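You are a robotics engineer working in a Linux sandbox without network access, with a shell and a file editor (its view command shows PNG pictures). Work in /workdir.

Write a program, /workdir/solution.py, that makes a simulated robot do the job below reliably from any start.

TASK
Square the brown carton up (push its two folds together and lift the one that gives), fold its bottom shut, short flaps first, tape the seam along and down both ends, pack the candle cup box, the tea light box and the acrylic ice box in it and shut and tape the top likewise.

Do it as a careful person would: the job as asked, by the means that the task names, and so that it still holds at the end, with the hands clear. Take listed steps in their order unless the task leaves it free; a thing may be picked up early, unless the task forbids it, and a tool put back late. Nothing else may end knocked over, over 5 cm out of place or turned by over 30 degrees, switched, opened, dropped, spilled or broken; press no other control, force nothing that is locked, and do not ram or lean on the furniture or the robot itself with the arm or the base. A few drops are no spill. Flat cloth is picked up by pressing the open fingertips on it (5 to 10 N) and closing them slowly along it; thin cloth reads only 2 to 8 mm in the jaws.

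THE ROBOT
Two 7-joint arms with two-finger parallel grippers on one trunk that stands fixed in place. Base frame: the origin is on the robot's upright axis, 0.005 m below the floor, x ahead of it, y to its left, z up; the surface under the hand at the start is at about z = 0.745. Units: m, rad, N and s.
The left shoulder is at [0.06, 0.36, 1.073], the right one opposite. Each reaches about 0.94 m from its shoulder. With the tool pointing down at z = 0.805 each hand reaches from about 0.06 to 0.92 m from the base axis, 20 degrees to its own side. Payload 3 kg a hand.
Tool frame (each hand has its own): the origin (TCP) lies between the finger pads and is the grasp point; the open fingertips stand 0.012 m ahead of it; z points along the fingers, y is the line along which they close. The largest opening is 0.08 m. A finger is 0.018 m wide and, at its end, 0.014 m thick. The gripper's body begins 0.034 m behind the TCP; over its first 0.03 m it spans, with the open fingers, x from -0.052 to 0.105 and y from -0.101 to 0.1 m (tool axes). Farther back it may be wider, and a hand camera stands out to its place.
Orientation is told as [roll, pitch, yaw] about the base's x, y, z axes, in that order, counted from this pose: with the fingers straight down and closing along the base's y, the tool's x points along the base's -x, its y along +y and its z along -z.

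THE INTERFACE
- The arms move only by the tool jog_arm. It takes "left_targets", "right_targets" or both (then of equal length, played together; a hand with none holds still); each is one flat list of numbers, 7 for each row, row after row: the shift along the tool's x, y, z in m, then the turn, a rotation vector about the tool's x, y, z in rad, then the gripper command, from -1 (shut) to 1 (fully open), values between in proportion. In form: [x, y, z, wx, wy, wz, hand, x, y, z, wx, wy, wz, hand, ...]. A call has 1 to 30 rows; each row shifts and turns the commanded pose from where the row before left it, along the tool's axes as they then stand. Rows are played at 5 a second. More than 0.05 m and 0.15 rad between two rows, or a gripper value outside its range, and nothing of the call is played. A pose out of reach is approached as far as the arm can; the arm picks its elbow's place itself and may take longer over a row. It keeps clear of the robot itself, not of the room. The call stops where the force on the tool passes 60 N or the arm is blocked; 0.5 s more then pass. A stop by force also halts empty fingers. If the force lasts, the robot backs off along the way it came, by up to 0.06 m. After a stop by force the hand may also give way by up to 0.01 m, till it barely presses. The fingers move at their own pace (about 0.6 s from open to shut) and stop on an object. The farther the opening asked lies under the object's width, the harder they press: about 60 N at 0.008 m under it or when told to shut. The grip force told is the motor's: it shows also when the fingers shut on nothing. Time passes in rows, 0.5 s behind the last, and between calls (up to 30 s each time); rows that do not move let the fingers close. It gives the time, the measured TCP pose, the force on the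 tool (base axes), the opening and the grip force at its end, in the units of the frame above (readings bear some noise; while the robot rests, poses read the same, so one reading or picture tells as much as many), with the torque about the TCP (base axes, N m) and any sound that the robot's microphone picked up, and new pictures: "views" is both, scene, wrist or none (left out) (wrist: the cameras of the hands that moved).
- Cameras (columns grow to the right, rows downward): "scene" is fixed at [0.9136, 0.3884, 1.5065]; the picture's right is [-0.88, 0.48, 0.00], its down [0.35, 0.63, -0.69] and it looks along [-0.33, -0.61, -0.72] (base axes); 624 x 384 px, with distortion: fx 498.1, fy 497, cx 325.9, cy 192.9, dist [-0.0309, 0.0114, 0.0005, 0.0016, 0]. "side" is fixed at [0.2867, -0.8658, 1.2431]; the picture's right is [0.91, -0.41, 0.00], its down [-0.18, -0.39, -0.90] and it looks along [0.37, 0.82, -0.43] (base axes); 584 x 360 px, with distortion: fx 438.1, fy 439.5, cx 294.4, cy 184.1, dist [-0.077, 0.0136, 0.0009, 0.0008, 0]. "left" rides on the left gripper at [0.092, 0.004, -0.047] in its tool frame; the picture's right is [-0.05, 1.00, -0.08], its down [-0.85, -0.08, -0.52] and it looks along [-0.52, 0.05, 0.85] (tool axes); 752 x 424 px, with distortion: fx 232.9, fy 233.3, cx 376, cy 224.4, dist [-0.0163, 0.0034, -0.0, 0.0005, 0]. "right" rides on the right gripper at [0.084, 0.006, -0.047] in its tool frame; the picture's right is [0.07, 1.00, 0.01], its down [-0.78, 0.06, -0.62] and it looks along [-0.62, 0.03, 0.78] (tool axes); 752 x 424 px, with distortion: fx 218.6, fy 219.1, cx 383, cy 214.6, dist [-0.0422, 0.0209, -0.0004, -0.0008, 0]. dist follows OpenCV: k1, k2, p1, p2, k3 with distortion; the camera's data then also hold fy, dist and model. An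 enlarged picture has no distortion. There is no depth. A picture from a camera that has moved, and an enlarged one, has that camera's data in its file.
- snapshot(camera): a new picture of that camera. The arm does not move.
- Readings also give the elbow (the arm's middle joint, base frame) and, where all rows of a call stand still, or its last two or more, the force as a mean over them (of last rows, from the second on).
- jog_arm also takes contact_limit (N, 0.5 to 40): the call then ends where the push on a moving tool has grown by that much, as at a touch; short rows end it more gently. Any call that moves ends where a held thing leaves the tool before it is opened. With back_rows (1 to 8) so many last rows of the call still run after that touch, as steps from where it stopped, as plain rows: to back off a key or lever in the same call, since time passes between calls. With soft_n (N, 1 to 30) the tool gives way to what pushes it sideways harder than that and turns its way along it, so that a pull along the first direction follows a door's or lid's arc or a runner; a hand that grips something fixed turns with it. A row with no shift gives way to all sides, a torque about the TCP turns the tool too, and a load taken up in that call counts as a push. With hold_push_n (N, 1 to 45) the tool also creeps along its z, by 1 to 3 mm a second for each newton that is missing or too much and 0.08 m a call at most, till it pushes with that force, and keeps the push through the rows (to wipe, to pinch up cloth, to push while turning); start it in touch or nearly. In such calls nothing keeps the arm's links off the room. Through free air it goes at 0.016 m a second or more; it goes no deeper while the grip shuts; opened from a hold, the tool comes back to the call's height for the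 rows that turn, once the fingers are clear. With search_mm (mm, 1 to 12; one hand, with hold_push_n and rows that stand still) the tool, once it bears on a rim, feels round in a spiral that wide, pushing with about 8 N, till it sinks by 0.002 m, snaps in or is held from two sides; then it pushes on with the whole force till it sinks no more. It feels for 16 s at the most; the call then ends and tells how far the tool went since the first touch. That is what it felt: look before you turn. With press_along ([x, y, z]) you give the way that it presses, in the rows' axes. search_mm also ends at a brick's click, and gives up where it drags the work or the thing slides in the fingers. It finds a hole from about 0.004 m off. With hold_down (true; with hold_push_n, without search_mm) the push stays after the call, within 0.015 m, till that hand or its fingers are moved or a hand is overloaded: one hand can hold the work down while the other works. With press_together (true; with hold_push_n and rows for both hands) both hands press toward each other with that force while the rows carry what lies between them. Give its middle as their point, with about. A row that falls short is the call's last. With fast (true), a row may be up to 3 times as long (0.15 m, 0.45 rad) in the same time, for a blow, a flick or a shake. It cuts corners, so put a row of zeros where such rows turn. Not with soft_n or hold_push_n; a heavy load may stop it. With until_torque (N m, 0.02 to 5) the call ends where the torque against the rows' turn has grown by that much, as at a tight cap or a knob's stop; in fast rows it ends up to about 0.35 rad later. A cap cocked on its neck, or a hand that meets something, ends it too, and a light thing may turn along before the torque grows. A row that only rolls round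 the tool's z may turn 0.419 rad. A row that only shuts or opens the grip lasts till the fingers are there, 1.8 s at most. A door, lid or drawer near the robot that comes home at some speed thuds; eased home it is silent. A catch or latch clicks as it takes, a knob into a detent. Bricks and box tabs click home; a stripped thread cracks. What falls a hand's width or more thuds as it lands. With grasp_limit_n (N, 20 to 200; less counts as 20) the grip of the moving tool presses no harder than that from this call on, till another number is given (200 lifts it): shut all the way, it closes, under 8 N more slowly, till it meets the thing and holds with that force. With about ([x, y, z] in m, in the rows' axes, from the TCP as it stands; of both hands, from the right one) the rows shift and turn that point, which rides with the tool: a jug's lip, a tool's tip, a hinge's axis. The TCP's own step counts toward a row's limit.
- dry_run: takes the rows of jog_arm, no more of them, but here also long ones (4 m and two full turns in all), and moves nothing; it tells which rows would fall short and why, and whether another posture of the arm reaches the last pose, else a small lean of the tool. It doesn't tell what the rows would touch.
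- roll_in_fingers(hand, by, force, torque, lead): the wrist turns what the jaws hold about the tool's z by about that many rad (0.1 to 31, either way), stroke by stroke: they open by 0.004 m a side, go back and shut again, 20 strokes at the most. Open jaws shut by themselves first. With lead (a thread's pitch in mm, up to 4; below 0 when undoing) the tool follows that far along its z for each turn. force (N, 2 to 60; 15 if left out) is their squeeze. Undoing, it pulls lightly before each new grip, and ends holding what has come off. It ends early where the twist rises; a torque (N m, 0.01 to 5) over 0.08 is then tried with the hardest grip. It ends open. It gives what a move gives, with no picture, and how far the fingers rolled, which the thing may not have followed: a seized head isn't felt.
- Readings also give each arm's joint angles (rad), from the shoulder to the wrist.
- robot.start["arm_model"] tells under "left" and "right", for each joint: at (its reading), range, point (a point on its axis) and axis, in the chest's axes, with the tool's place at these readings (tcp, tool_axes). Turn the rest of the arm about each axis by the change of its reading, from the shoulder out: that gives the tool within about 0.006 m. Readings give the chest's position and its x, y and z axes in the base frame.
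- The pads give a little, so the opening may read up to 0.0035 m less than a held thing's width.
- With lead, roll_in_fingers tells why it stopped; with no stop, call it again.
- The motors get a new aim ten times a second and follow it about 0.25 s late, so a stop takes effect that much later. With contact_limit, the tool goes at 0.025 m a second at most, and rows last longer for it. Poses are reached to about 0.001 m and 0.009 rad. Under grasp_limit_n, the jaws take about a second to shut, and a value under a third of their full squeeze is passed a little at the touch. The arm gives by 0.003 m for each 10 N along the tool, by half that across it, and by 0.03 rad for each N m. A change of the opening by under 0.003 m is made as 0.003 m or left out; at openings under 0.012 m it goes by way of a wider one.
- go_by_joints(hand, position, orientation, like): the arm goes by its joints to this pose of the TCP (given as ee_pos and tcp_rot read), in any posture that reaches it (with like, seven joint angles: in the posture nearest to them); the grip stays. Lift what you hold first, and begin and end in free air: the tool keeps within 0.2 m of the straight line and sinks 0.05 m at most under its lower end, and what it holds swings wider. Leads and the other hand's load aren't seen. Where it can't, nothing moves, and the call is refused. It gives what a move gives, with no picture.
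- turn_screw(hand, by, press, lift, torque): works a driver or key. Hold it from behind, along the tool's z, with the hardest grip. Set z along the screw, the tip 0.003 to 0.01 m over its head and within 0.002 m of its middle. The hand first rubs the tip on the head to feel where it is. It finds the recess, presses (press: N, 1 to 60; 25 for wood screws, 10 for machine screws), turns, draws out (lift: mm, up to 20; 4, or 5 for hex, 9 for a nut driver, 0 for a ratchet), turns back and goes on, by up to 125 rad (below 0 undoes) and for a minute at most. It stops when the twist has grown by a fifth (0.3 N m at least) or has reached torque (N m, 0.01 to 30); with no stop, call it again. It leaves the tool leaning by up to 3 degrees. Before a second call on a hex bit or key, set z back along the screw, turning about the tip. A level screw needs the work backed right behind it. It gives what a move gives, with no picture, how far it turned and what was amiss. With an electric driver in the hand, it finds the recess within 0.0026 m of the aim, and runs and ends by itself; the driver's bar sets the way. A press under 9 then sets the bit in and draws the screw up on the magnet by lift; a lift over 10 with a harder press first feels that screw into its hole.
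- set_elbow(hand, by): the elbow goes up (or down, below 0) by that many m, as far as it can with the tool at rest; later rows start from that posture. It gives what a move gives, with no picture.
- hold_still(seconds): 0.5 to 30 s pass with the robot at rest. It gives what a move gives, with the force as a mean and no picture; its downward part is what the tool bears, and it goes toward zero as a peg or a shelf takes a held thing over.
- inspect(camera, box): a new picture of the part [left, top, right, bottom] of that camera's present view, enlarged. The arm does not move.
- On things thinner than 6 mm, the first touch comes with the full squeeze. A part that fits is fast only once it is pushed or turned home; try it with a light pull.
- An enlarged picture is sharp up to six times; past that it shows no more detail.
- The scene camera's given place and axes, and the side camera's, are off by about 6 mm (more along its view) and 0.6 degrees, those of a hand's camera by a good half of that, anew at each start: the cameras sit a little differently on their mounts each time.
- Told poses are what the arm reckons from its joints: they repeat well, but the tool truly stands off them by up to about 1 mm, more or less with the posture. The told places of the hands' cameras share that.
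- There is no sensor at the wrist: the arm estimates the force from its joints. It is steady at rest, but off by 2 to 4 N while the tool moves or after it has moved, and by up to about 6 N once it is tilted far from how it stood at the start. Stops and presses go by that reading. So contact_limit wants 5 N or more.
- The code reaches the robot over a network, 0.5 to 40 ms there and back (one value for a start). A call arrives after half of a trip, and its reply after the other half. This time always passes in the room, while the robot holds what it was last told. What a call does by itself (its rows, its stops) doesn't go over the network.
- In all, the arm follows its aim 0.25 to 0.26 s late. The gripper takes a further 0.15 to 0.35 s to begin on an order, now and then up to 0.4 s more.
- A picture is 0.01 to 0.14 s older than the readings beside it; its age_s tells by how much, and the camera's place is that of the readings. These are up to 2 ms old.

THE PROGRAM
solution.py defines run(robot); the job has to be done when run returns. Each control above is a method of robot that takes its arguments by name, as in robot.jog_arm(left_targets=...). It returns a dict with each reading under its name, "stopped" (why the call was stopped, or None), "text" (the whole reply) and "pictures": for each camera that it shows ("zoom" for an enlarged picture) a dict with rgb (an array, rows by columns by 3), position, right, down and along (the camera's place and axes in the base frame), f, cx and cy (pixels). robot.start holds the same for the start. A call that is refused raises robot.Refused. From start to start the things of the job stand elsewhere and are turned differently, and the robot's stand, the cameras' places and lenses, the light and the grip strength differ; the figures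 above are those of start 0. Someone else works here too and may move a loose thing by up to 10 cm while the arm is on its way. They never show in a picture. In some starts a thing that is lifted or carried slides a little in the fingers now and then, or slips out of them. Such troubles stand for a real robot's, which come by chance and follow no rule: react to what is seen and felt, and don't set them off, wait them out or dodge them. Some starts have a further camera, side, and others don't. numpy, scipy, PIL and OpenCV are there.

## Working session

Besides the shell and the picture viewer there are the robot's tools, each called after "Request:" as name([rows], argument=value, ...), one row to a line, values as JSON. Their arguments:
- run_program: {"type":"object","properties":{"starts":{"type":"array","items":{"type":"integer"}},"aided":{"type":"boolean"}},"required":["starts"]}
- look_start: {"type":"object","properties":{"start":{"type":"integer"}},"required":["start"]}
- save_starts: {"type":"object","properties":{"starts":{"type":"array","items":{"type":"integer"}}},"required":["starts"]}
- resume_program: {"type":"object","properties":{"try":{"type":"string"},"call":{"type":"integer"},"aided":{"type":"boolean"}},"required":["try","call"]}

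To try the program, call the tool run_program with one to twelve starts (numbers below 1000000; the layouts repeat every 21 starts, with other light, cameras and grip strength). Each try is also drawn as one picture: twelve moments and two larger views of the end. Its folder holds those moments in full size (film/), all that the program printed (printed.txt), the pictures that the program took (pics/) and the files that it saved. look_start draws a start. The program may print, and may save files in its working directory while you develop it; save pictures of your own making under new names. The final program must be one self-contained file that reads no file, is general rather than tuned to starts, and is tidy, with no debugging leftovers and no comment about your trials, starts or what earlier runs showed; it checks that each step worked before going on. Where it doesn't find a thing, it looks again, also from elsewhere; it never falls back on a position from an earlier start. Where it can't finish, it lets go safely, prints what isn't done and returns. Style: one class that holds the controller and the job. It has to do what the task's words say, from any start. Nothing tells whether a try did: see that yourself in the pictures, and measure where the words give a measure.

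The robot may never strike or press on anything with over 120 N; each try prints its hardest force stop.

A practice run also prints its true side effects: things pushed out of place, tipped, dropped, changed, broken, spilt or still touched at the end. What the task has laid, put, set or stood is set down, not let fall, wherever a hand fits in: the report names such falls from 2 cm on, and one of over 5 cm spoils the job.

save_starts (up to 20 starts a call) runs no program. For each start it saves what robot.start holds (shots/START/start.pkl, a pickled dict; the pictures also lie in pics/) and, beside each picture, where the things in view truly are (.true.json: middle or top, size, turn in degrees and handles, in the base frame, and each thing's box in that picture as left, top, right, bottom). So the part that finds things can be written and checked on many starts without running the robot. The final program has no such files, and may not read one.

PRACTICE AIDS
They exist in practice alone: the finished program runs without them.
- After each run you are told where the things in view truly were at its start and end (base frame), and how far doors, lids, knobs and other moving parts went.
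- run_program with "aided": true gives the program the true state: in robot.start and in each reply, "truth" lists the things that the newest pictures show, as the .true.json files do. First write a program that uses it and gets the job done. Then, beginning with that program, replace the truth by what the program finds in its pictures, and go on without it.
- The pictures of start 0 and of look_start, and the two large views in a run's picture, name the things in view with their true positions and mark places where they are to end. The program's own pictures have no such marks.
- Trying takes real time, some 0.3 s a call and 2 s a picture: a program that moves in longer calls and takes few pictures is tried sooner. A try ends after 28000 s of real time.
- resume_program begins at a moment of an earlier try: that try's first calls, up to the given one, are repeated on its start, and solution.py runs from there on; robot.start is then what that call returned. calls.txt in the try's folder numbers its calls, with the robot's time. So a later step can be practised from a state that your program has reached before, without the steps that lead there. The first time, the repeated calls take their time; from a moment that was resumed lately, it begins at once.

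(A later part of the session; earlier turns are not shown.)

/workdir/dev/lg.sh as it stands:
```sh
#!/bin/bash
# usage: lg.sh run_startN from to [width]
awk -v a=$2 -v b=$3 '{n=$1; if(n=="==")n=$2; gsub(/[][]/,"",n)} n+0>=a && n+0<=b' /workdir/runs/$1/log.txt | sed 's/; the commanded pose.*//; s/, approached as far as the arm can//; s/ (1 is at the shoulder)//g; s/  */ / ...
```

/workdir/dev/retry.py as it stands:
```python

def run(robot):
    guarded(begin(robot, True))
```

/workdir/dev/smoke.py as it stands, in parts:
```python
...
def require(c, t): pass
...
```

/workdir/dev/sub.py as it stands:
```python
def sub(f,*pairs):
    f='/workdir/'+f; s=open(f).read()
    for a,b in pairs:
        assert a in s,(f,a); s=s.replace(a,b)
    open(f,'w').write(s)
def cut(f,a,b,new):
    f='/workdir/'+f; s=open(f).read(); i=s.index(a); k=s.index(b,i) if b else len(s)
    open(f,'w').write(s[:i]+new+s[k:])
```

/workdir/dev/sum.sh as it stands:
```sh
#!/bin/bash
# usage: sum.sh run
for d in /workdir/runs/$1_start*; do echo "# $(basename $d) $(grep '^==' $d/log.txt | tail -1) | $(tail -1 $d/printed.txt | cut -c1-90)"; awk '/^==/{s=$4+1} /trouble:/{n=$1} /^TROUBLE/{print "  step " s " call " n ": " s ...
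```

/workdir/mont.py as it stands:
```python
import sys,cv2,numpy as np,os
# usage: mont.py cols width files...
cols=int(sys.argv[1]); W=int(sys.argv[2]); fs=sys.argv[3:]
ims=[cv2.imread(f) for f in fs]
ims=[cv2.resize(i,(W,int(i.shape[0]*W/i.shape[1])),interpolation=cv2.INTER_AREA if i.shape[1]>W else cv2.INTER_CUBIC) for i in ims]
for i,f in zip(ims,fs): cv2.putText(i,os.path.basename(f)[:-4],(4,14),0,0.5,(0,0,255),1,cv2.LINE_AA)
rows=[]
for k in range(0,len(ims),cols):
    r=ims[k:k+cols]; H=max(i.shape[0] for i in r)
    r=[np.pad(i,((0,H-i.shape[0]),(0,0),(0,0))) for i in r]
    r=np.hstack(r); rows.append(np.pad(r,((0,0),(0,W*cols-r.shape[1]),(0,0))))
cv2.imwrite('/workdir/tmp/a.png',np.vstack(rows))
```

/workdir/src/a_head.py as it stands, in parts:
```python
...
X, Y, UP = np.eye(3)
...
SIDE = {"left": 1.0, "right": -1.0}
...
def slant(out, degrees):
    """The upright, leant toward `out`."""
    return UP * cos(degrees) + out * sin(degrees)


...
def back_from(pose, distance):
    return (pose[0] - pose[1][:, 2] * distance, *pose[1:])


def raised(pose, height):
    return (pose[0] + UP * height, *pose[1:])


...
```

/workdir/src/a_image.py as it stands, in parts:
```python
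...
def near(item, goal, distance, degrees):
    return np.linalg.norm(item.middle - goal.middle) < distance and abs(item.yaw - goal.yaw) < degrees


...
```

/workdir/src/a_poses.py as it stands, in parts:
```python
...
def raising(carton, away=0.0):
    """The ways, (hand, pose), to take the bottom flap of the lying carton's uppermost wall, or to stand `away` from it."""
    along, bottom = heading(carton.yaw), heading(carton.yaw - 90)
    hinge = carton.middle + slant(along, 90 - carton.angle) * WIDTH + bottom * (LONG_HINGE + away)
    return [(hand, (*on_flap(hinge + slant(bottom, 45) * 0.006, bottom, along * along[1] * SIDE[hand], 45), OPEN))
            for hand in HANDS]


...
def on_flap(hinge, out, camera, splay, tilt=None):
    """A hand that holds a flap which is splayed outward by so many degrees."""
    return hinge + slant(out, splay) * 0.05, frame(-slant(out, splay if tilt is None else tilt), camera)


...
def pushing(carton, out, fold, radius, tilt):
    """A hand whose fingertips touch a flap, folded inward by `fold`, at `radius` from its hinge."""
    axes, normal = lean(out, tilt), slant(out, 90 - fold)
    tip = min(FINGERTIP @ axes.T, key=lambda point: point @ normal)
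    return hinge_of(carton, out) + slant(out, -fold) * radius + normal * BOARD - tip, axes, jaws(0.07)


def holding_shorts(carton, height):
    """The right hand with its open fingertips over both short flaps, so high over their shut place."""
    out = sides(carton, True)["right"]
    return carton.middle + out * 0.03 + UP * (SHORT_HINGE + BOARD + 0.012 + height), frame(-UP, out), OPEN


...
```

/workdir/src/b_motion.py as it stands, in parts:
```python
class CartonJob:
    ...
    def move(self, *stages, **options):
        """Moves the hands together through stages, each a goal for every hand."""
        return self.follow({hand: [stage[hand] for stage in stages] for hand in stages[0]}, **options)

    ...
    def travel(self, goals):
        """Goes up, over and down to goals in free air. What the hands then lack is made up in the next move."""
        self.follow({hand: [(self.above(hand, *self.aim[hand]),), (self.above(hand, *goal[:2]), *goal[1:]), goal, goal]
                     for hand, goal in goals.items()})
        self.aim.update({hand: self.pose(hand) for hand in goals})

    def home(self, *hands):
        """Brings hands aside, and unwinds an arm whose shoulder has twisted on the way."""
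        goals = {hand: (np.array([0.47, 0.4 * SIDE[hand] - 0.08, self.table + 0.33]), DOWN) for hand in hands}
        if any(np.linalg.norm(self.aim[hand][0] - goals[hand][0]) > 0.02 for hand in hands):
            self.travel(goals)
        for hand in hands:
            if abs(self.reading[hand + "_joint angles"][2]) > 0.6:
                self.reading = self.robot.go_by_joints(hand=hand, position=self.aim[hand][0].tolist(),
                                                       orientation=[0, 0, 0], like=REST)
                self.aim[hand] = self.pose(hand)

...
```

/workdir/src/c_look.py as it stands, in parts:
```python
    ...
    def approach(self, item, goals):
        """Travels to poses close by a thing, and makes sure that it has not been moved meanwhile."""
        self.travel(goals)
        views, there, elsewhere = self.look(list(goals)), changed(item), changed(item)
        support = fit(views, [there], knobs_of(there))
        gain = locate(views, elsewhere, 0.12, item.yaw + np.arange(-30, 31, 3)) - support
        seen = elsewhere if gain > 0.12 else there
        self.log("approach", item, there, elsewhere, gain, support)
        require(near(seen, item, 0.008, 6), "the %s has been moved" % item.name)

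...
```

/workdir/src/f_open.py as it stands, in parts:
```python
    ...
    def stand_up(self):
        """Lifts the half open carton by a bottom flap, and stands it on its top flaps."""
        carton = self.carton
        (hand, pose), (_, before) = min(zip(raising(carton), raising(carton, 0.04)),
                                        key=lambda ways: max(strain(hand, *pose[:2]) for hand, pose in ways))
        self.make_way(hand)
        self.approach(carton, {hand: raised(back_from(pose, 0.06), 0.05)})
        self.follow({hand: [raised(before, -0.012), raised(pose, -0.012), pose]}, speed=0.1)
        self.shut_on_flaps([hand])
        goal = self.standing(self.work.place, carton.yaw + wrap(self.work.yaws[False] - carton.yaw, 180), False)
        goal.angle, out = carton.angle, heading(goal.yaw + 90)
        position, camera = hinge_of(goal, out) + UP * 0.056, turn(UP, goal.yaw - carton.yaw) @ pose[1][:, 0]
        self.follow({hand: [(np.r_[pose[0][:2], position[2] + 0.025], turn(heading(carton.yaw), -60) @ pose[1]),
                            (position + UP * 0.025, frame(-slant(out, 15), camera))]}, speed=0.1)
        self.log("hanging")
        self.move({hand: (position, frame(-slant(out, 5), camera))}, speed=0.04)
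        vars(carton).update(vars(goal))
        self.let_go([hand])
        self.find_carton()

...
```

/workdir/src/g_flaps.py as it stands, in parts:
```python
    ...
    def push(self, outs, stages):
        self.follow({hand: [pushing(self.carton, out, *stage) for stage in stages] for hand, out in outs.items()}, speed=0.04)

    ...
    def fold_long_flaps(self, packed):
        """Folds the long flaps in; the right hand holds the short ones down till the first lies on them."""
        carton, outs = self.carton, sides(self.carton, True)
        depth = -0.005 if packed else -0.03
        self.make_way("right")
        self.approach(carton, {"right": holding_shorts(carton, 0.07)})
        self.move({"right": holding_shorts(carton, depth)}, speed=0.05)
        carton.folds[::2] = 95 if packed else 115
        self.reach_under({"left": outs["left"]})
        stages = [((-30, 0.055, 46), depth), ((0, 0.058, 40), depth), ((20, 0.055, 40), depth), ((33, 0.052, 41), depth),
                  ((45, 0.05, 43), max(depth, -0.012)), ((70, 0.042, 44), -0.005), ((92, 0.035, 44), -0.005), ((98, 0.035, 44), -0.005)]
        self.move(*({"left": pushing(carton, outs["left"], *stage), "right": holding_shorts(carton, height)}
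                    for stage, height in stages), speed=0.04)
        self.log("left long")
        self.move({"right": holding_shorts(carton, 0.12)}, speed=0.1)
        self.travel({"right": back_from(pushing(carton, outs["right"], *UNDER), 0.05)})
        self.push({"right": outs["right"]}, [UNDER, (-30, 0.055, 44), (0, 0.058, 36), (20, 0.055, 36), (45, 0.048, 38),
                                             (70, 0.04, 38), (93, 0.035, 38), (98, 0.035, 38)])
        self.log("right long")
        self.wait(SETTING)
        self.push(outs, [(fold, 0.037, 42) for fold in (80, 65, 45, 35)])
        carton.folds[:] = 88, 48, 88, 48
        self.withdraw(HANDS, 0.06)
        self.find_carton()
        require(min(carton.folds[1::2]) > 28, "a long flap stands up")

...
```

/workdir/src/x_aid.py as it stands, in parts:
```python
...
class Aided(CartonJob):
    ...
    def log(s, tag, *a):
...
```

```bash
cd /workdir && dev/lg.sh 067_start10 160 300 200; P=runs/067_start10/pics; python3 mont.py 2 600 $(ls $P/*_left.png $P/*zoom.png | tail -4)
```

```text
168 approach: carton off [-0. -0. -0.] yaw -0.4 ang 87.5 | there off [ 0. 0. -0.] yaw -0.2 ang 87.1 | gain -0.00 support 0.54
171 held: L[-0.9 0.2 0. ] R[ 0.8 -2.9 9.7] | th 87.1 lb=119 rb=124 mid [0.51 0.159 0.85 ] yaw 9.8
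173 approach: carton off [2. 1. 0.] yaw 0.4 ang 87.5 | there off [1. 0. 0.] yaw 0.4 ang 86.6 | gain -0.01 support 0.28
177 (-30, 0.055, 46): L[-1.8 0.4 -0.9] R[ 1.9 -2.2 7.8] | th 87.1 lb=119 rb=125 mid [0.51 0.158 0.85 ] yaw 9.8
180 (0, 0.058, 40): L[-1.6 1.6 -1.6] R[ 1.7 -1.9 7.7] | th 87.1 lb=119 rb=125 mid [0.51 0.158 0.85 ] yaw 9.7
183 (20, 0.055, 40): L[-0.8 5.3 0.5] R[ 1.5 -6.3 8. ] | th 86.7 bb=15 fb=2 lb=120 rb=126 mid [0.511 0.156 0.851] yaw 10.2
186 (33, 0.052, 41): L[-2.1 6.2 2.6] R[ 1.1 -5.7 7.8] | th 86.7 bb=27 fb=2 lb=120 rb=126 ft=3 mid [0.511 0.155 0.85 ] yaw 10.2
192 (39, 0.051, 42): L[-0.1 3.3 5.2] R[ 1. -3.6 1. ] | th 86.9 bb=32 lb=114 rb=118 ft=4 mid [0.511 0.153 0.85 ] yaw 10.6
195 (45, 0.05, 43): L[-3.6 1.8 10.5] R[ 1.7 -3.1 -0.4] | th 87.1 bb=36 lb=104 rb=106 ft=4 mid [0.512 0.152 0.85 ] yaw 10.7
201 (50, 0.0484, 43): L[-1.4 13.1 3.5] R[ 1.3 -11.1 2.3] | th 87.1 bb=32 lb=101 rb=102 ft=4 mid [0.515 0.143 0.85 ] yaw 10.6
207 (55, 0.047, 43): L[-5.4 13.6 14.5] R[ 1.3 -12.5 -0.1] | th 87.1 bb=32 lb=101 rb=102 ft=4 mid [0.515 0.142 0.85 ] yaw 10.7
210 (70, 0.042, 44): L[-11.2 13.4 42.3] R[ 2.7 -15.1 -8.4] | th 87.1 bb=40 lb=103 rb=105 mid [0.514 0.146 0.85 ] yaw 10.5
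```

View /workdir/tmp/a.png

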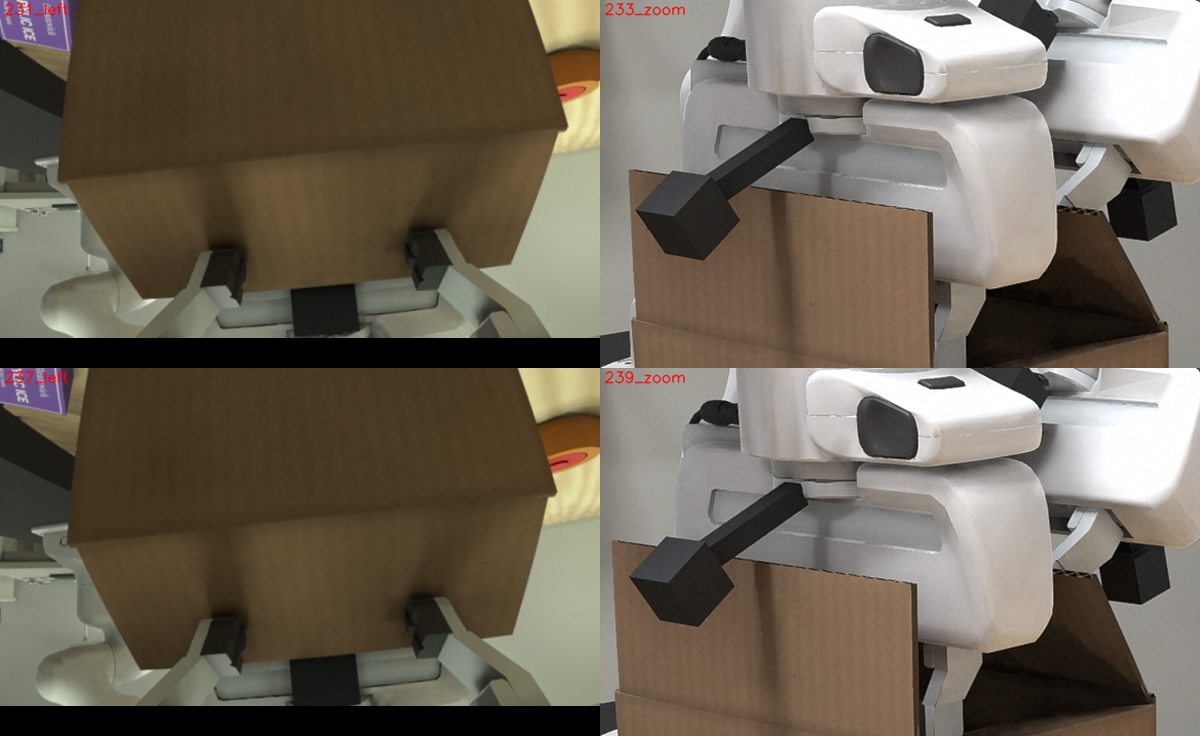

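```bash
cd /workdir && cat > tmp/e.py <<'E'
import sys; sys.path.insert(0,'dev')
from sub import *
sub('src/a_poses.py',
 ("on_flap(hinge + slant(bottom, 45) * 0.006, bottom,","on_flap(hinge - slant(bottom, 45) * 0.014, bottom,"),
 ("return carton.middle + out * 0.03 + UP","return carton.middle + out * 0.035 + UP"))
sub('src/f_open.py',
 ("[raised(before, -0.012), raised(pose, -0.012), pose]","[raised(before, -0.02), raised(pose, -0.02), raised(pose, -0.008)]"),
 ("raised(back_from(pose, 0.06), 0.05)","raised(back_from(pose, 0.08), 0.05)"),
 ("UP * 0.056, turn","UP * 0.054, turn"))
sub('src/b_motion.py',("[0.47, 0.4 * SIDE[hand] - 0.08, self.table","[0.45, 0.46 * SIDE[hand] - 0.14, self.table"))
sub('src/c_look.py',("require(near(seen, item, 0.008, 6),","require(near(seen, item, 0.008 if support > 0.33 else 0.02, 6),"))
cut('src/g_flaps.py','        stages = [((-30, 0.055, 46), depth)','        self.travel({"right": back_from(pushing','''        stages = [((-30, 0.055, 46), depth), ((0, 0.056, 50), depth), ((20, 0.055, 55), depth), ((35, 0.054, 52), depth),
                  ((46, 0.054, 46), depth), ((47, 0.054, 46), -0.005), ((60, 0.054, 44), -0.005), ((62, 0.054, 44), 0.02)]
        require(self.move(*({"left": pushing(carton, outs["left"], *stage), "right": holding_shorts(carton, height)}
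                            for stage, height in stages), speed=0.04, contact_limit=25), "a long flap jams")
        self.log("left half")
        self.move({"right": holding_shorts(carton, 0.12)}, speed=0.1)
        self.push({"left": outs["left"]}, [(75, 0.048, 44), (92, 0.037, 44), (98, 0.035, 44)])
        self.log("left long")
''')
E
python3 tmp/e.py; dev/mk.sh dev/retry.py; OMP_NUM_THREADS=1 python3 dev/smoke.py
```

```text
The carton is packed, shut and taped.
451 calls
```

Request:
run_program(starts=[1,4,10,13,2,14], aided=true)

```text
start 1: the program ran to its end; ended at 502 s after 209 calls; force stops 0; side effects: none; picture: runs/068_start1/film.png
truly, at the start (base frame, m): brown carton middle [0.579, -0.194, 0.749], turned -60.0 degrees; candle cup box middle [0.466, -0.067, 0.769], turned 30.0 degrees; brown carton inside top [0.54, -0.216, 0.819], turned -60.0 degrees; tea light box middle [0.59, 0.057, 0.767], turned 138.0 degrees; acrylic ice box middle [0.683, -0.035, 0.768], turned 132.0 degrees; brown carton back bottom flap middle [0.574, -0.353, 0.758], turned to 0.0 degrees (shut 90.0, open 0.0); brown carton right bottom flap middle [0.591, -0.375, 0.752], turned to -0.0 degrees (shut 90.0, open 0.0); brown carton front bottom flap middle [0.505, -0.237, 0.749], turned to 0.0 degrees (shut 90.0, open 0.0); brown carton back wall middle [0.647, -0.31, 0.758], turned to 178.0 degrees (shut 90.0, open 0.0); brown carton right wall middle [0.661, -0.334, 0.752], turned to 2.0 degrees (shut 90.0, open 0.0); brown carton left bottom flap middle [0.495, -0.211, 0.756], turned to 0.0 degrees (shut 90.0, open 0.0); brown carton left wall middle [0.565, -0.17, 0.756], turned to 2.0 degrees (shut 90.0, open 0.0); brown carton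 left top flap middle [0.635, -0.129, 0.756], turned to 0.0 degrees (shut 90.0, open 0.0); brown carton back top flap middle [0.72, -0.267, 0.758], turned to 0.0 degrees (shut 90.0, open 0.0); brown carton right top flap middle [0.731, -0.293, 0.752], turned to -0.0 degrees (shut 90.0, open 0.0); brown carton front top flap middle [0.652, -0.151, 0.749], turned to 0.0 degrees (shut 90.0, open 0.0)
truly, at the end (base frame, m): brown carton middle [0.594, 0.02, 0.867], turned -174.0 degrees; candle cup box middle [0.779, 0.2, 0.769], turned 4.0 degrees; brown carton inside top [0.601, -0.048, 0.911], turned -174.0 degrees; tea light box middle [0.8, -0.169, 0.767], turned 108.0 degrees; acrylic ice box middle [0.772, 0.067, 0.768], turned -138.0 degrees; brown carton front bottom flap middle [0.594, 0.021, 0.952], turned to -1.4 degrees (shut 90.0, open 0.0); brown carton right bottom flap middle [0.535, -0.057, 0.917], turned to 83.8 degrees (shut 90.0, open 0.0); brown carton right wall middle [0.501, -0.059, 0.867], turned to 86.8 degrees (shut 90.0, open 0.0); brown carton left bottom flap middle [0.662, -0.041, 0.927], turned to 66.2 degrees (shut 90.0, open 0.0); brown carton front top flap middle [0.594, 0.02, 0.781], turned to 0.7 degrees (shut 90.0, open 0.0)
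truly, parts that move: brown carton back bottom flap turns from 90 (shut) to 0 (open) degrees: 0 at the start, -27.6 to 0 on the way, -11.8 at the end; brown carton right bottom flap turns from 90 (shut) to 0 (open) degrees: -0 at the start, -23.3 to 116.6 on the way, 83.8 at the end; brown carton front bottom flap turns from 90 (shut) to 0 (open) degrees: 0 at the start, -2.6 to 0.1 on the way, -1.4 at the end; brown carton back wall turns from 90 (shut) to 0 (open) degrees: 178 at the start, 45.5 to 178 on the way, 93.2 at the end; brown carton right wall turns from 90 (shut) to 0 (open) degrees: 2 at the start, 2 to 134.5 on the way, 86.8 at the end; brown carton left bottom flap turns from 90 (shut) to 0 (open) degrees: 0 at the start, -28.4 to 113 on the way, 66.2 at the end; brown carton left wall turns from 90 (shut) to 0 (open) degrees: 2 at the start, 2 to 134.5 on the way, 86.8 at the end; brown carton left top flap turns from 90 (shut) to 0 (open) degrees: 0 at the start, -1.9 to 0 on the way, -1.3 at the end
Stopped (a flap is not in the fingers). Not done: folding the bottom shut, and all that follows it.

start 4: the program ran to its end; ended at 219 s after 94 calls; force stops 0; side effects: carton back bottom is still touched; picture: runs/068_start4/film.png
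truly, at the start (base frame, m): brown carton middle [0.67, -0.178, 0.747], turned -64.0 degrees; candle cup box middle [0.432, 0.028, 0.766], turned 99.0 degrees; brown carton inside top [0.63, -0.197, 0.816], turned -64.0 degrees; tea light box middle [0.557, 0.047, 0.764], turned -57.0 degrees; acrylic ice box middle [0.694, 0.132, 0.765], turned -83.0 degrees; brown carton back bottom flap middle [0.653, -0.336, 0.755], turned to 0.0 degrees (shut 90.0, open 0.0); brown carton front bottom flap middle [0.594, -0.215, 0.747], turned to 0.0 degrees (shut 90.0, open 0.0); brown carton right bottom flap middle [0.669, -0.359, 0.749], turned to -0.0 degrees (shut 90.0, open 0.0); brown carton left bottom flap middle [0.585, -0.189, 0.753], turned to 0.0 degrees (shut 90.0, open 0.0); brown carton back wall middle [0.73, -0.299, 0.755], turned to 178.0 degrees (shut 90.0, open 0.0); brown carton right wall middle [0.742, -0.324, 0.749], turned to 2.0 degrees (shut 90.0, open 0.0); brown carton left wall middle [0.658, -0.153, 0.753], turned to 2.0 degrees (shut 90.0, open 0.0); brown carton back top flap middle [0.806, -0.261, 0.755], turned to 0.0 degrees (shut 90.0, open 0.0); brown carton right top flap middle [0.815, -0.288, 0.749], turned to -0.0 degrees (shut 90.0, open 0.0); brown carton left top flap middle [0.731, -0.117, 0.753], turned to 0.0 degrees (shut 90.0, open 0.0); brown carton front top flap middle [0.747, -0.14, 0.747], turned to 0.0 degrees (shut 90.0, open 0.0)
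truly, at the end (base frame, m): brown carton middle [0.538, -0.117, 0.841], turned -78.0 degrees; candle cup box middle [0.805, 0.271, 0.766], turned 129.0 degrees; brown carton inside top [0.568, -0.111, 0.918], turned -78.0 degrees; tea light box middle [0.407, 0.006, 0.764], turned -87.0 degrees; acrylic ice box middle [0.694, 0.132, 0.765], turned -83.0 degrees; brown carton back bottom flap middle [0.569, -0.236, 0.949], turned to -10.1 degrees (shut 90.0, open 0.0); brown carton right bottom flap middle [0.547, -0.276, 0.924], turned to -0.0 degrees (shut 90.0, open 0.0); brown carton back wall middle [0.612, -0.227, 0.877], turned to 155.2 degrees (shut 90.0, open 0.0); brown carton right wall middle [0.594, -0.266, 0.858], turned to 24.8 degrees (shut 90.0, open 0.0); brown carton front bottom flap middle [0.49, -0.127, 0.911], turned to 0.2 degrees (shut 90.0, open 0.0); brown carton left bottom flap middle [0.511, -0.088, 0.926], turned to 0.0 degrees (shut 90.0, open 0.0); brown carton back top flap middle [0.661, -0.216, 0.808], turned to -0.8 degrees (shut 90.0, open 0.0); brown carton right top flap middle [0.64, -0.256, 0.792], turned to 1.2 degrees (shut 90.0, open 0.0); brown carton left wall middle [0.557, -0.078, 0.86], turned to 24.8 degrees (shut 90.0, open 0.0); brown carton front top flap middle [0.588, -0.107, 0.773], turned to 1.8 degrees (shut 90.0, open 0.0); brown carton left top flap middle [0.603, -0.068, 0.794], turned to -1.4 degrees (shut 90.0, open 0.0)
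truly, parts that move: brown carton back bottom flap turns from 90 (shut) to 0 (open) degrees: 0 at the start, -24.9 to 0 on the way, -10.1 at the end; brown carton front bottom flap turns from 90 (shut) to 0 (open) degrees: 0 at the start, 0 to 0.2 on the way, 0.2 at the end; brown carton right bottom flap turns from 90 (shut) to 0 (open) degrees: -0 at the start, -0 to -0 on the way, -0 at the end; brown carton left bottom flap turns from 90 (shut) to 0 (open) degrees: 0 at the start, 0 to 0 on the way, 0 at the end; brown carton back wall turns from 90 (shut) to 0 (open) degrees: 178 at the start, 93.7 to 178 on the way, 155.2 at the end; brown carton right wall turns from 90 (shut) to 0 (open) degrees: 2 at the start, 2 to 86.3 on the way, 24.8 at the end; brown carton left wall turns from 90 (shut) to 0 (open) degrees: 2 at the start, 2 to 86.3 on the way, 24.8 at the end; brown carton back top flap turns from 90 (shut) to 0 (open) degrees: 0 at the start, -0.8 to 0 on the way, -0.8 at the end
Stopped (a pose was out of reach). Not done: squaring the carton up, and all that follows it.

start 10: the program ran to its end; ended at 177 s after 62 calls; force stops 0; side effects: none; picture: runs/068_start10/film.png
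truly, at the start (base frame, m): brown carton middle [0.656, 0.088, 0.733], turned 64.0 degrees; candle cup box middle [0.524, 0.375, 0.752], turned -117.0 degrees; brown carton inside top [0.696, 0.068, 0.802], turned 64.0 degrees; tea light box middle [0.417, 0.244, 0.75], turned -151.0 degrees; acrylic ice box middle [0.386, 0.137, 0.751], turned -33.0 degrees; brown carton back top flap middle [0.639, 0.247, 0.742], turned to 0.0 degrees (shut 90.0, open 0.0); brown carton back wall middle [0.716, 0.209, 0.742], turned to 178.0 degrees (shut 90.0, open 0.0); brown carton left wall middle [0.644, 0.063, 0.739], turned to 2.0 degrees (shut 90.0, open 0.0); brown carton left top flap middle [0.571, 0.099, 0.739], turned to 0.0 degrees (shut 90.0, open 0.0); brown carton left bottom flap middle [0.717, 0.027, 0.739], turned to 0.0 degrees (shut 90.0, open 0.0); brown carton front top flap middle [0.58, 0.125, 0.733], turned to 0.0 degrees (shut 90.0, open 0.0); brown carton front bottom flap middle [0.733, 0.05, 0.733], turned to 0.0 degrees (shut 90.0, open 0.0); brown carton right bottom flap middle [0.801, 0.198, 0.735], turned to -0.0 degrees (shut 90.0, open 0.0); leaflet middle [0.924, 0.389, 0.864], turned -19.0 degrees; brown carton back bottom flap middle [0.792, 0.172, 0.742], turned to 0.0 degrees (shut 90.0, open 0.0)
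truly, at the end (base frame, m): brown carton middle [0.656, 0.088, 0.733], turned 64.0 degrees; candle cup box middle [0.613, 0.511, 0.752], turned 153.0 degrees; brown carton inside top [0.696, 0.068, 0.802], turned 64.0 degrees; tea light box middle [0.417, 0.244, 0.75], turned -151.0 degrees; acrylic ice box middle [0.386, 0.137, 0.751], turned -33.0 degrees; brown carton back top flap middle [0.639, 0.247, 0.742], turned to 0.0 degrees (shut 90.0, open 0.0); brown carton right top flap middle [0.655, 0.27, 0.735], turned to -0.0 degrees (shut 90.0, open 0.0); brown carton front top flap middle [0.58, 0.125, 0.733], turned to 0.0 degrees (shut 90.0, open 0.0); brown carton left top flap middle [0.571, 0.099, 0.739], turned to 0.0 degrees (shut 90.0, open 0.0); brown carton back wall middle [0.716, 0.209, 0.742], turned to 178.0 degrees (shut 90.0, open 0.0)
truly, parts that move: brown carton back top flap turns from 90 (shut) to 0 (open) degrees: 0 at the start, 0 to 0 on the way, 0 at the end; brown carton back wall turns from 90 (shut) to 0 (open) degrees: 178 at the start, 178 to 178 on the way, 178 at the end; brown carton left wall turns from 90 (shut) to 0 (open) degrees: 2 at the start, 2 to 2 on the way, 2 at the end; brown carton left top flap turns from 90 (shut) to 0 (open) degrees: 0 at the start, 0 to 0 on the way, 0 at the end; brown carton left bottom flap turns from 90 (shut) to 0 (open) degrees: 0 at the start, 0 to 0 on the way, 0 at the end; brown carton front top flap turns from 90 (shut) to 0 (open) degrees: 0 at the start, 0 to 0 on the way, 0 at the end; brown carton front bottom flap turns from 90 (shut) to 0 (open) degrees: 0 at the start, 0 to 0 on the way, 0 at the end; brown carton right bottom flap turns from 90 (shut) to 0 (open) degrees: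 -0 at the start, -0 to -0 on the way, -0 at the end
Stopped (a pose was out of reach). Not done: finding the things and making room, and all that follows it.

start 13: the program ran to its end; ended at 364 s after 157 calls; force stops 0; side effects: none; picture: runs/068_start13/film.png
truly, at the start (base frame, m): brown carton middle [0.564, -0.093, 0.742], turned -14.0 degrees; candle cup box middle [0.702, 0.075, 0.762], turned 83.0 degrees; brown carton inside top [0.553, -0.136, 0.812], turned -14.0 degrees; tea light box middle [0.631, 0.121, 0.76], turned -104.0 degrees; acrylic ice box middle [0.488, 0.17, 0.761], turned 55.0 degrees; red tape gun middle [0.541, -0.353, 0.77], turned 57.0 degrees; brown carton left bottom flap middle [0.517, -0.165, 0.749], turned to 0.0 degrees (shut 90.0, open 0.0); brown carton front bottom flap middle [0.543, -0.175, 0.742], turned to 0.0 degrees (shut 90.0, open 0.0); brown carton back bottom flap middle [0.674, -0.209, 0.751], turned to 0.0 degrees (shut 90.0, open 0.0); brown carton left wall middle [0.537, -0.086, 0.749], turned to 2.0 degrees (shut 90.0, open 0.0); brown carton back wall middle [0.695, -0.126, 0.751], turned to 178.0 degrees (shut 90.0, open 0.0); brown carton front top flap middle [0.585, -0.01, 0.742], turned to 0.0 degrees (shut 90.0, open 0.0); brown carton left top flap middle [0.557, -0.007, 0.749], turned to 0.0 degrees (shut 90.0, open 0.0); brown carton back top flap middle [0.716, -0.044, 0.751], turned to 0.0 degrees (shut 90.0, open 0.0)
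truly, at the end (base frame, m): brown carton middle [0.525, 0.034, 0.742], turned -68.0 degrees; candle cup box middle [0.732, -0.482, 0.762], turned 83.0 degrees; brown carton inside top [0.483, 0.018, 0.812], turned -68.0 degrees; tea light box middle [0.811, 0.153, 0.76], turned -44.0 degrees; acrylic ice box middle [0.381, -0.279, 0.761], turned 145.0 degrees; brown carton back bottom flap middle [0.495, -0.119, 0.784], turned to -15.4 degrees (shut 90.0, open 0.0); brown carton back wall middle [0.573, -0.088, 0.775], turned to 167.7 degrees (shut 90.0, open 0.0); brown carton right wall middle [0.584, -0.116, 0.757], turned to 12.3 degrees (shut 90.0, open 0.0); brown carton right bottom flap middle [0.508, -0.145, 0.759], turned to 4.2 degrees (shut 90.0, open 0.0); brown carton left top flap middle [0.589, 0.092, 0.763], turned to -4.6 degrees (shut 90.0, open 0.0); brown carton back top flap middle [0.652, -0.057, 0.779], turned to -6.9 degrees (shut 90.0, open 0.0); red tape gun middle [0.541, -0.353, 0.77], turned 57.0 degrees; brown carton right top flap middle [0.659, -0.086, 0.757], turned to 0.5 degrees (shut 90.0, open 0.0); brown carton left wall middle [0.514, 0.062, 0.761], turned to 12.3 degrees (shut 90.0, open 0.0); brown carton front top flap middle [0.604, 0.065, 0.746], turned to 5.6 degrees (shut 90.0, open 0.0); brown carton left bottom flap middle [0.44, 0.036, 0.774], turned to -23.7 degrees (shut 90.0, open 0.0)
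truly, parts that move: brown carton left bottom flap turns from 90 (shut) to 0 (open) degrees: 0 at the start, -51.1 to 0 on the way, -23.7 at the end; brown carton front bottom flap turns from 90 (shut) to 0 (open) degrees: 0 at the start, 0 to 45.2 on the way, 21.8 at the end; brown carton back bottom flap turns from 90 (shut) to 0 (open) degrees: 0 at the start, -35.1 to 0 on the way, -15.4 at the end; brown carton left wall turns from 90 (shut) to 0 (open) degrees: 2 at the start, 2 to 85.2 on the way, 12.3 at the end; brown carton back wall turns from 90 (shut) to 0 (open) degrees: 178 at the start, 94.8 to 178 on the way, 167.7 at the end; brown carton front top flap turns from 90 (shut) to 0 (open) degrees: 0 at the start, 0 to 20.4 on the way, 5.6 at the end; brown carton left top flap turns from 90 (shut) to 0 (open) degrees: 0 at the start, -16.1 to 0 on the way, -4.6 at the end; brown carton back top flap turns from 90 (shut) to 0 (open) degrees: 0 at the start, -18.3 to 0.6 on the way, -6.9 at the end
Stopped (the carton is not to be seen). Not done: squaring the carton up, and all that follows it.

start 2: the program ran to its end; ended at 292 s after 126 calls; force stops 0; side effects: carton back bottom is still touched; picture: runs/068_start2/film.png
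truly, at the start (base frame, m): brown carton middle [0.657, -0.168, 0.742], turned -73.0 degrees; candle cup box middle [0.78, -0.039, 0.761], turned 122.0 degrees; brown carton inside top [0.614, -0.181, 0.811], turned -73.0 degrees; tea light box middle [0.46, -0.009, 0.759], turned 114.0 degrees; acrylic ice box middle [0.708, 0.13, 0.76], turned 111.0 degrees; brown carton back bottom flap middle [0.614, -0.322, 0.75], turned to 0.0 degrees (shut 90.0, open 0.0); brown carton front bottom flap middle [0.575, -0.193, 0.742], turned to 0.0 degrees (shut 90.0, open 0.0); brown carton right bottom flap middle [0.626, -0.347, 0.744], turned to -0.0 degrees (shut 90.0, open 0.0); brown carton left bottom flap middle [0.571, -0.165, 0.748], turned to 0.0 degrees (shut 90.0, open 0.0); brown carton back wall middle [0.696, -0.298, 0.75], turned to 178.0 degrees (shut 90.0, open 0.0); brown carton right wall middle [0.704, -0.324, 0.744], turned to 2.0 degrees (shut 90.0, open 0.0); brown carton left wall middle [0.649, -0.142, 0.748], turned to 2.0 degrees (shut 90.0, open 0.0); brown carton back top flap middle [0.777, -0.273, 0.75], turned to 0.0 degrees (shut 90.0, open 0.0); brown carton right top flap middle [0.781, -0.301, 0.744], turned to -0.0 degrees (shut 90.0, open 0.0); brown carton left top flap middle [0.727, -0.119, 0.748], turned to 0.0 degrees (shut 90.0, open 0.0); brown carton front top flap middle [0.738, -0.144, 0.742], turned to 0.0 degrees (shut 90.0, open 0.0)
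truly, at the end (base frame, m): brown carton middle [0.519, -0.111, 0.845], turned -74.0 degrees; candle cup box middle [0.825, 0.231, 0.761], turned 121.0 degrees; brown carton inside top [0.557, -0.099, 0.916], turned -74.0 degrees; tea light box middle [0.835, 0.007, 0.759], turned 144.0 degrees; acrylic ice box middle [0.693, 0.191, 0.76], turned 21.0 degrees; brown carton back bottom flap middle [0.579, -0.218, 0.954], turned to -14.5 degrees (shut 90.0, open 0.0); brown carton right bottom flap middle [0.553, -0.263, 0.931], turned to 0.0 degrees (shut 90.0, open 0.0); brown carton back wall middle [0.609, -0.209, 0.876], turned to 152.1 degrees (shut 90.0, open 0.0); brown carton right wall middle [0.589, -0.252, 0.86], turned to 27.9 degrees (shut 90.0, open 0.0); brown carton front bottom flap middle [0.481, -0.122, 0.92], turned to 0.1 degrees (shut 90.0, open 0.0); brown carton left bottom flap middle [0.502, -0.078, 0.933], turned to 0.0 degrees (shut 90.0, open 0.0); brown carton back top flap middle [0.647, -0.198, 0.801], turned to -0.1 degrees (shut 90.0, open 0.0); brown carton right top flap middle [0.626, -0.241, 0.788], turned to 0.9 degrees (shut 90.0, open 0.0); brown carton left wall middle [0.538, -0.067, 0.861], turned to 27.9 degrees (shut 90.0, open 0.0); brown carton front top flap middle [0.558, -0.099, 0.77], turned to 2.0 degrees (shut 90.0, open 0.0); brown carton left top flap middle [0.575, -0.056, 0.79], turned to -1.4 degrees (shut 90.0, open 0.0)
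truly, parts that move: brown carton back bottom flap turns from 90 (shut) to 0 (open) degrees: 0 at the start, -32.4 to 0 on the way, -14.5 at the end; brown carton front bottom flap turns from 90 (shut) to 0 (open) degrees: 0 at the start, 0 to 0.1 on the way, 0.1 at the end; brown carton right bottom flap turns from 90 (shut) to 0 (open) degrees: -0 at the start, -0 to -0 on the way, 0 at the end; brown carton left bottom flap turns from 90 (shut) to 0 (open) degrees: 0 at the start, 0 to 0 on the way, 0 at the end; brown carton back wall turns from 90 (shut) to 0 (open) degrees: 178 at the start, 94 to 178 on the way, 152.1 at the end; brown carton right wall turns from 90 (shut) to 0 (open) degrees: 2 at the start, 2 to 86 on the way, 27.9 at the end; brown carton left wall turns from 90 (shut) to 0 (open) degrees: 2 at the start, 2 to 86 on the way, 27.9 at the end; brown carton back top flap turns from 90 (shut) to 0 (open) degrees: 0 at the start, -0.1 to 0 on the way, -0.1 at the end
Stopped (a pose was out of reach). Not done: squaring the carton up, and all that follows it.

start 14: the program ran to its end; ended at 308 s after 133 calls; force stops 0; side effects: none; picture: runs/068_start14/film.png
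truly, at the start (base frame, m): brown carton middle [0.459, -0.099, 0.744], turned -120.0 degrees; candle cup box middle [0.45, 0.085, 0.764], turned 69.0 degrees; brown carton inside top [0.42, -0.077, 0.814], turned -120.0 degrees; tea light box middle [0.356, 0.135, 0.762], turned -171.0 degrees; acrylic ice box middle [0.643, 0.102, 0.763], turned -143.0 degrees; brown carton back top flap middle [0.464, -0.259, 0.753], turned to 0.0 degrees (shut 90.0, open 0.0); brown carton right top flap middle [0.446, -0.281, 0.747], turned to -0.0 degrees (shut 90.0, open 0.0); brown carton front top flap middle [0.532, -0.142, 0.744], turned to 0.0 degrees (shut 90.0, open 0.0); brown carton left top flap middle [0.543, -0.117, 0.751], turned to 0.0 degrees (shut 90.0, open 0.0); red tape gun middle [0.474, -0.435, 0.772], turned 13.0 degrees; brown carton back wall middle [0.39, -0.216, 0.753], turned to 178.0 degrees (shut 90.0, open 0.0); leaflet middle [0.835, -0.234, 0.875], turned -74.0 degrees; brown carton right wall middle [0.376, -0.24, 0.747], turned to 2.0 degrees (shut 90.0, open 0.0); brown carton left wall middle [0.473, -0.076, 0.751], turned to 2.0 degrees (shut 90.0, open 0.0); brown carton back bottom flap middle [0.317, -0.173, 0.753], turned to 0.0 degrees (shut 90.0, open 0.0); brown carton right bottom flap middle [0.306, -0.198, 0.747], turned to -0.0 degrees (shut 90.0, open 0.0)
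truly, at the end (base frame, m): brown carton middle [0.532, 0.132, 0.744], turned -55.0 degrees; candle cup box middle [0.81, 0.147, 0.764], turned 99.0 degrees; brown carton inside top [0.496, 0.106, 0.814], turned -55.0 degrees; tea light box middle [0.626, -0.272, 0.762], turned -81.0 degrees; acrylic ice box middle [0.297, 0.177, 0.763], turned 157.0 degrees; brown carton back bottom flap middle [0.538, -0.022, 0.793], turned to -12.6 degrees (shut 90.0, open 0.0); brown carton right bottom flap middle [0.558, -0.046, 0.764], turned to 1.2 degrees (shut 90.0, open 0.0); brown carton left wall middle [0.515, 0.157, 0.767], turned to 16.1 degrees (shut 90.0, open 0.0); brown carton left bottom flap middle [0.448, 0.115, 0.78], turned to -22.4 degrees (shut 90.0, open 0.0); brown carton left top flap middle [0.581, 0.204, 0.768], turned to -1.2 degrees (shut 90.0, open 0.0); brown carton back wall middle [0.607, 0.026, 0.786], turned to 163.9 degrees (shut 90.0, open 0.0); brown carton right wall middle [0.624, 0.001, 0.763], turned to 16.1 degrees (shut 90.0, open 0.0); brown carton front bottom flap middle [0.465, 0.085, 0.758], turned to 24.0 degrees (shut 90.0, open 0.0); brown carton front top flap middle [0.602, 0.181, 0.746], turned to 2.4 degrees (shut 90.0, open 0.0); brown carton back top flap middle [0.676, 0.075, 0.786], turned to -0.2 degrees (shut 90.0, open 0.0); brown carton right top flap middle [0.691, 0.047, 0.764], turned to 0.6 degrees (shut 90.0, open 0.0)
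truly, parts that move: brown carton back top flap turns from 90 (shut) to 0 (open) degrees: 0 at the start, -0.8 to 0 on the way, -0.2 at the end; brown carton right top flap turns from 90 (shut) to 0 (open) degrees: -0 at the start, -0 to 1.5 on the way, 0.6 at the end; brown carton front top flap turns from 90 (shut) to 0 (open) degrees: 0 at the start, 0 to 15.1 on the way, 2.4 at the end; brown carton left top flap turns from 90 (shut) to 0 (open) degrees: 0 at the start, -9.7 to 0 on the way, -1.2 at the end; brown carton back wall turns from 90 (shut) to 0 (open) degrees: 178 at the start, 91.8 to 178 on the way, 163.9 at the end; brown carton right wall turns from 90 (shut) to 0 (open) degrees: 2 at the start, 2 to 88.2 on the way, 16.1 at the end; brown carton left wall turns from 90 (shut) to 0 (open) degrees: 2 at the start, 2 to 88.2 on the way, 16.1 at the end; brown carton back bottom flap turns from 90 (shut) to 0 (open) degrees: 0 at the start, -29.2 to 0 on the way, -12.6 at the end
Stopped (the carton is not to be seen). Not done: squaring the carton up, and all that follows it.
```

```bash
cd /workdir && dev/sum.sh 068 | cut -c1-200; for s in 1 4 10 13 2 14; do echo "# $s"; grep "out of reach:" runs/068_start$s/log.txt | head -2 | sed 's/, approached as far as the arm can//; s/ (1 is at the shoulder)//g; s/  */ /g' | cut -c1-260; done
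```

```text
# 068_start1 == 163 step 7 fold_short_flaps t=406 | Stopped (a flap is not in the fingers). Not done: folding the bottom shut, and all that fo
  step 2 call 24: follow < move < shift < take < clear_away < make_room < make_room_to_open stopped in row 4 (left hand): the held thing left the tool; the commanded pose is now the measured one
  step 8 call 177: swivel the carton does not follow
  step 8 call 192: shut_on_flaps < pinch < swivel a flap is not in the fingers
  step 8 call 206: shut_on_flaps < pinch < swivel a flap is not in the fingers
# 068_start10 == 12 step 1 survey t=49 | Stopped (a pose was out of reach). Not done: finding the things and making room, and all t
  step 2 call 37: follow < travel < approach < take < clear_away < make_room < make_room_to_open a pose was out of reach
  step 2 call 48: follow < travel < approach < take < clear_away < make_room < make_room_to_open a pose was out of reach
  step 2 call 59: follow < travel < approach < take < clear_away < make_room < make_room_to_open a pose was out of reach
# 068_start13 == 129 step 5 stand_up t=307 | Stopped (the carton is not to be seen). Not done: squaring the carton up, and all that fol
  step 6 call 137: shut_on_flaps < pinch < shear a flap is not in the fingers
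  step 6 call 150: shut_on_flaps < pinch < shear a flap is not in the fingers
# 068_start14 == 118 step 5 stand_up t=276 | Stopped (the carton is not to be seen). Not done: squaring the carton up, and all that fol
  step 6 call 126: shut_on_flaps < pinch < shear a flap is not in the fingers
# 068_start2 == 115 step 4 open_up t=270 | Stopped (a pose was out of reach). Not done: squaring the carton up, and all that follows 
  step 5 call 124: follow < stand_up a pose was out of reach
# 068_start4 == 83 step 4 open_up t=197 | Stopped (a pose was out of reach). Not done: squaring the carton up, and all that follows 
  step 5 call 92: follow < stand_up a pose was out of reach
# 1
# 4
# 10
# 13
# 2
# 14
```

```bash
cd /workdir && dev/lg.sh 068_start10 33 37 300; echo; dev/lg.sh 068_start2 115 126 300; echo; dev/lg.sh 068_start4 83 94 300; echo; dev/lg.sh 068_start13 112 143 220; echo;  dev/lg.sh 068_start14 100 130 220; echo; dev/lg.sh 068_start1 115 192 220
```

```text
 [35] ['right hand out of reach: row 20 (row 20: the arm would meet the other arm; short by 0.015 m and 0.017 rad)'] [ 0.2 0.3 0.8 2. -0.6 0.8 0.9]
37 trouble: L[-1.4 0.9 0.8] R[-1.2 -3. -1.7] | th 2.0 mid [0.686 0.149 0.737] yaw 63.9

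115 found: carton off [ 0. 0. -0.] yaw 0.0 ang 32.7 support 0.50
== 115 step 4 open_up t=270
118 approach: carton off [ 0. 0. -0.] yaw 0.0 ang 32.7 | there off [-2. 1. -0.] yaw -0.3 ang 33.8 | gain 0.00 support 0.45
 [122] ['left hand out of reach: row 7 (row 7: the arm is stretched; short by 0.01 m and 0.07 rad)'] [ 0.6 1.3 0.8 0.5 -0.7 1.6 -0.4]
124 trouble: L[0.7 0.3 2.2] R[ 2.4 -1.2 -1.6] | th 18.8 bb=-19 ft=2 mid [ 0.582 -0.157 0.862] yaw -73.7
 [126] ['left hand out of reach: row 2 (row 2: the arm is stretched; short by 0.016 m and 0.0 rad)'] [ 0.6 1.2 0.8 0.4 -0.7 1.6 -0.4]

83 found: carton off [-2. -1. -0.] yaw -0.2 ang 35.2 support 0.52
== 83 step 4 open_up t=197
86 approach: carton off [-2. -1. -0.] yaw -0.2 ang 35.2 | there off [-1. -1. -0.] yaw -0.1 ang 35.0 | gain -0.03 support 0.48
 [90] ['left hand out of reach: row 7 (row 7: the arm is stretched; short by 0.018 m and 0.122 rad)'] [ 0.6 1.3 0.9 0.4 -0.8 1.6 -0.5]
92 trouble: L[-0.6 -1.4 1.9] R[ 1.3 0.4 -0.7] | th 6.0 bb=-17 ft=3 mid [ 0.594 -0.171 0.86 ] yaw -82.4
 [94] ['left hand out of reach: row 2 (row 2: the arm is stretched; short by 0.008 m and 0.0 rad)'] [ 0.6 1.2 0.8 0.4 -0.8 1.6 -0.5]

116 found: carton off [ 0. 3. -0.] yaw -0.1 ang 36.5 support 0.51
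== 116 step 4 open_up t=283
118 approach: carton off [ 0. 3. -0.] yaw -0.1 ang 36.5 | there off [ 0. -1. -0.] yaw -0.2 ang 32.0 | gain -0.00 support 0.47
124 hanging: L[-1.3 -1.5 2.1] R[0.8 1.4 1.6] | th 25.4 bb=-4 mid [ 0.597 -0.018 0.902] yaw -90.2
129 found: carton off [-0. -0. -0.] yaw -0.7 ang 27.3 support 0.58
129 carton: off [ 0. 0. -0.] yaw -1.0 ang 27.5 folds [-2. -7. -2. 1.] || th 25.6 bb=-4 mid [ 0.611 -0.013 0.86 ] yaw -87.0
== 129 step 5 stand_up t=307
131 approach: carton off [ 0. 0. -0.] yaw -1.0 ang 27.5 | there off [ 1. 1. -0.] yaw -0.5 ang 25.8 | gain 0.00 support 0.35
137 trouble: L[ 0.6 1. 12.3] R[ 0.4 -5.1 0.3] | th 15.6 bb=-16 fb=22 lb=-51 bt=-7 ft=14 lt=-12 mid [ 0.594 -0.009 0.858] yaw -76.3
142 found: carton off [1. 1. 0.] yaw -0.8 ang 24.4 support 0.49
142 carton: off [1. 1. 0.] yaw -0.8 ang 24.4 folds [ 2. -19. -24. 19.] || th 23.7 bb=-16 fb=21 lb=-25 ft=7 lt=-5 mid [0.622 0.004 0.859] yaw -71.1

104 found: carton off [-2. -1. -0.] yaw -0.5 ang 35.2 support 0.48
== 104 step 4 open_up t=247
107 approach: carton off [-2. -1. -0.] yaw -0.6 ang 35.2 | there off [ 1. 1. -0.] yaw -0.1 ang 31.7 | gain 0.00 support 0.45
113 hanging: L[1.7 2.1 0.1] R[-0.6 0.6 -0.2] | th 28.4 bb=-13 mid [0.471 0.068 0.893] yaw -90.3
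118 found: carton off [ 0. 1. -0.] yaw -0.7 ang 27.2 support 0.47
118 carton: off [ 1. -0. -0.] yaw -0.6 ang 27.2 folds [ -1. -12. -1. 0.] || th 26.6 bb=-10 mid [0.496 0.072 0.862] yaw -91.6
== 118 step 5 stand_up t=276
120 approach: carton off [ 1. -0. -0.] yaw -0.6 ang 27.2 | there off [ 2. 0. -0.] yaw -0.5 ang 27.4 | gain -0.00 support 0.37
126 trouble: L[0.1 1.3 0.7] R[-0.2 2.5 -0.3] | th 19.4 bb=-13 fb=25 lb=-46 ft=4 lt=-3 mid [0.541 0.086 0.848] yaw -78.6

115 opened: L[0.3 4. 0.4] R[-0.1 -4.9 2.9] | th 86.5 mid [ 0.572 -0.109 0.822] yaw -68.7
121 found: carton off [-0. -1. 0.] yaw -0.0 ang 32.5 support 0.48
== 121 step 4 open_up t=303
124 approach: carton off [-0. -1. 0.] yaw -0.0 ang 32.5 | there off [-1. -2. 0.] yaw -0.1 ang 32.3 | gain -0.03 support 0.49
130 hanging: L[ 0.5 -0.5 1.2] R[-1.4 0.9 -0.8] | th 27.9 bb=-12 mid [ 0.581 -0.029 0.908] yaw -89.9
135 found: carton off [ 2. -0. 0.] yaw -0.5 ang 29.1 support 0.55
135 carton: off [ 2. -0. 0.] yaw -0.5 ang 29.1 folds [ 1. -21. -4. 2.] || th 28.1 bb=-11 mid [ 0.611 -0.03 0.867] yaw -90.3
== 135 step 5 stand_up t=332
137 approach: carton off [ 2. -0. 0.] yaw -0.5 ang 29.1 | there off [ 1. -1. 0.] yaw -0.3 ang 29.0 | gain -0.00 support 0.42
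152 found: carton off [1. 1. 0.] yaw -0.2 ang 90.4 support 0.48
152 carton: off [1. 1. 0.] yaw -0.2 ang 90.4 folds [-10. -10. -11. -1.] || th 90.2 bb=-12 lb=-12 rb=-10 mid [ 0.59 -0.025 0.867] yaw -90.3
== 152 step 6 shear t=377
154 approach: carton off [1. 1. 0.] yaw -0.2 ang 90.4 | there off [1. 1. 0.] yaw -0.3 ang 90.4 | gain -0.19 support 0.45
158 shorts pushed: L[ 0.5 -2.5 7.3] R[-1.9 2.1 5.1] | th 90.3 bb=-12 lb=112 rb=116 mid [ 0.591 -0.024 0.867] yaw -90.5
163 found: carton off [1. 0. 0.] yaw 0.2 ang 90.8 support 0.50
163 carton: off [1. 0. 0.] yaw 0.2 ang 90.8 folds [ 68. -11. 66. 1.] || th 90.3 bb=-12 lb=66 rb=69 mid [ 0.591 -0.024 0.867] yaw -90.5
== 163 step 7 fold_short_flaps t=406
166 approach: carton off [1. 0. 0.] yaw 0.2 ang 90.8 | there off [ 0. -0. 0.] yaw 0.2 ang 90.3 | gain 0.02 support 0.46
175 found: carton off [ 0. -0. 0.] yaw 0.3 ang 86.9 support 0.48
175 carton: off [ 0. -0. 0.] yaw 0.3 ang 86.9 folds [ 68. -11. 66. -6.] || th 86.9 bb=-12 lb=66 rb=68 mid [ 0.595 -0.048 0.867] yaw -173.8
177 trouble: L[ 1.3 -0.3 0.8] R[-2.3 -0.4 -0.7] | th 86.9 bb=-12 lb=66 rb=68 mid [ 0.595 -0.048 0.867] yaw -173.8
183 found: carton off [ 0. -0. 0.] yaw 0.4 ang 86.9 support 0.48
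183 carton: off [ 0. -0. 0.] yaw 0.4 ang 86.9 folds [ 68. -11. 66. -6.] || th 86.9 bb=-12 lb=66 rb=68 mid [ 0.595 -0.048 0.867] yaw -173.8
186 approach: carton off [ 0. -0. 0.] yaw 0.4 ang 86.9 | there off [ 1. -1. 0.] yaw 0.2 ang 87.3 | gain -0.00 support 0.47
192 trouble: L[0.7 0.4 1.4] R[-0.9 -0.4 -0.5] | th 86.7 bb=-12 lb=66 rb=69 mid [ 0.596 -0.049 0.867] yaw -174.0
```

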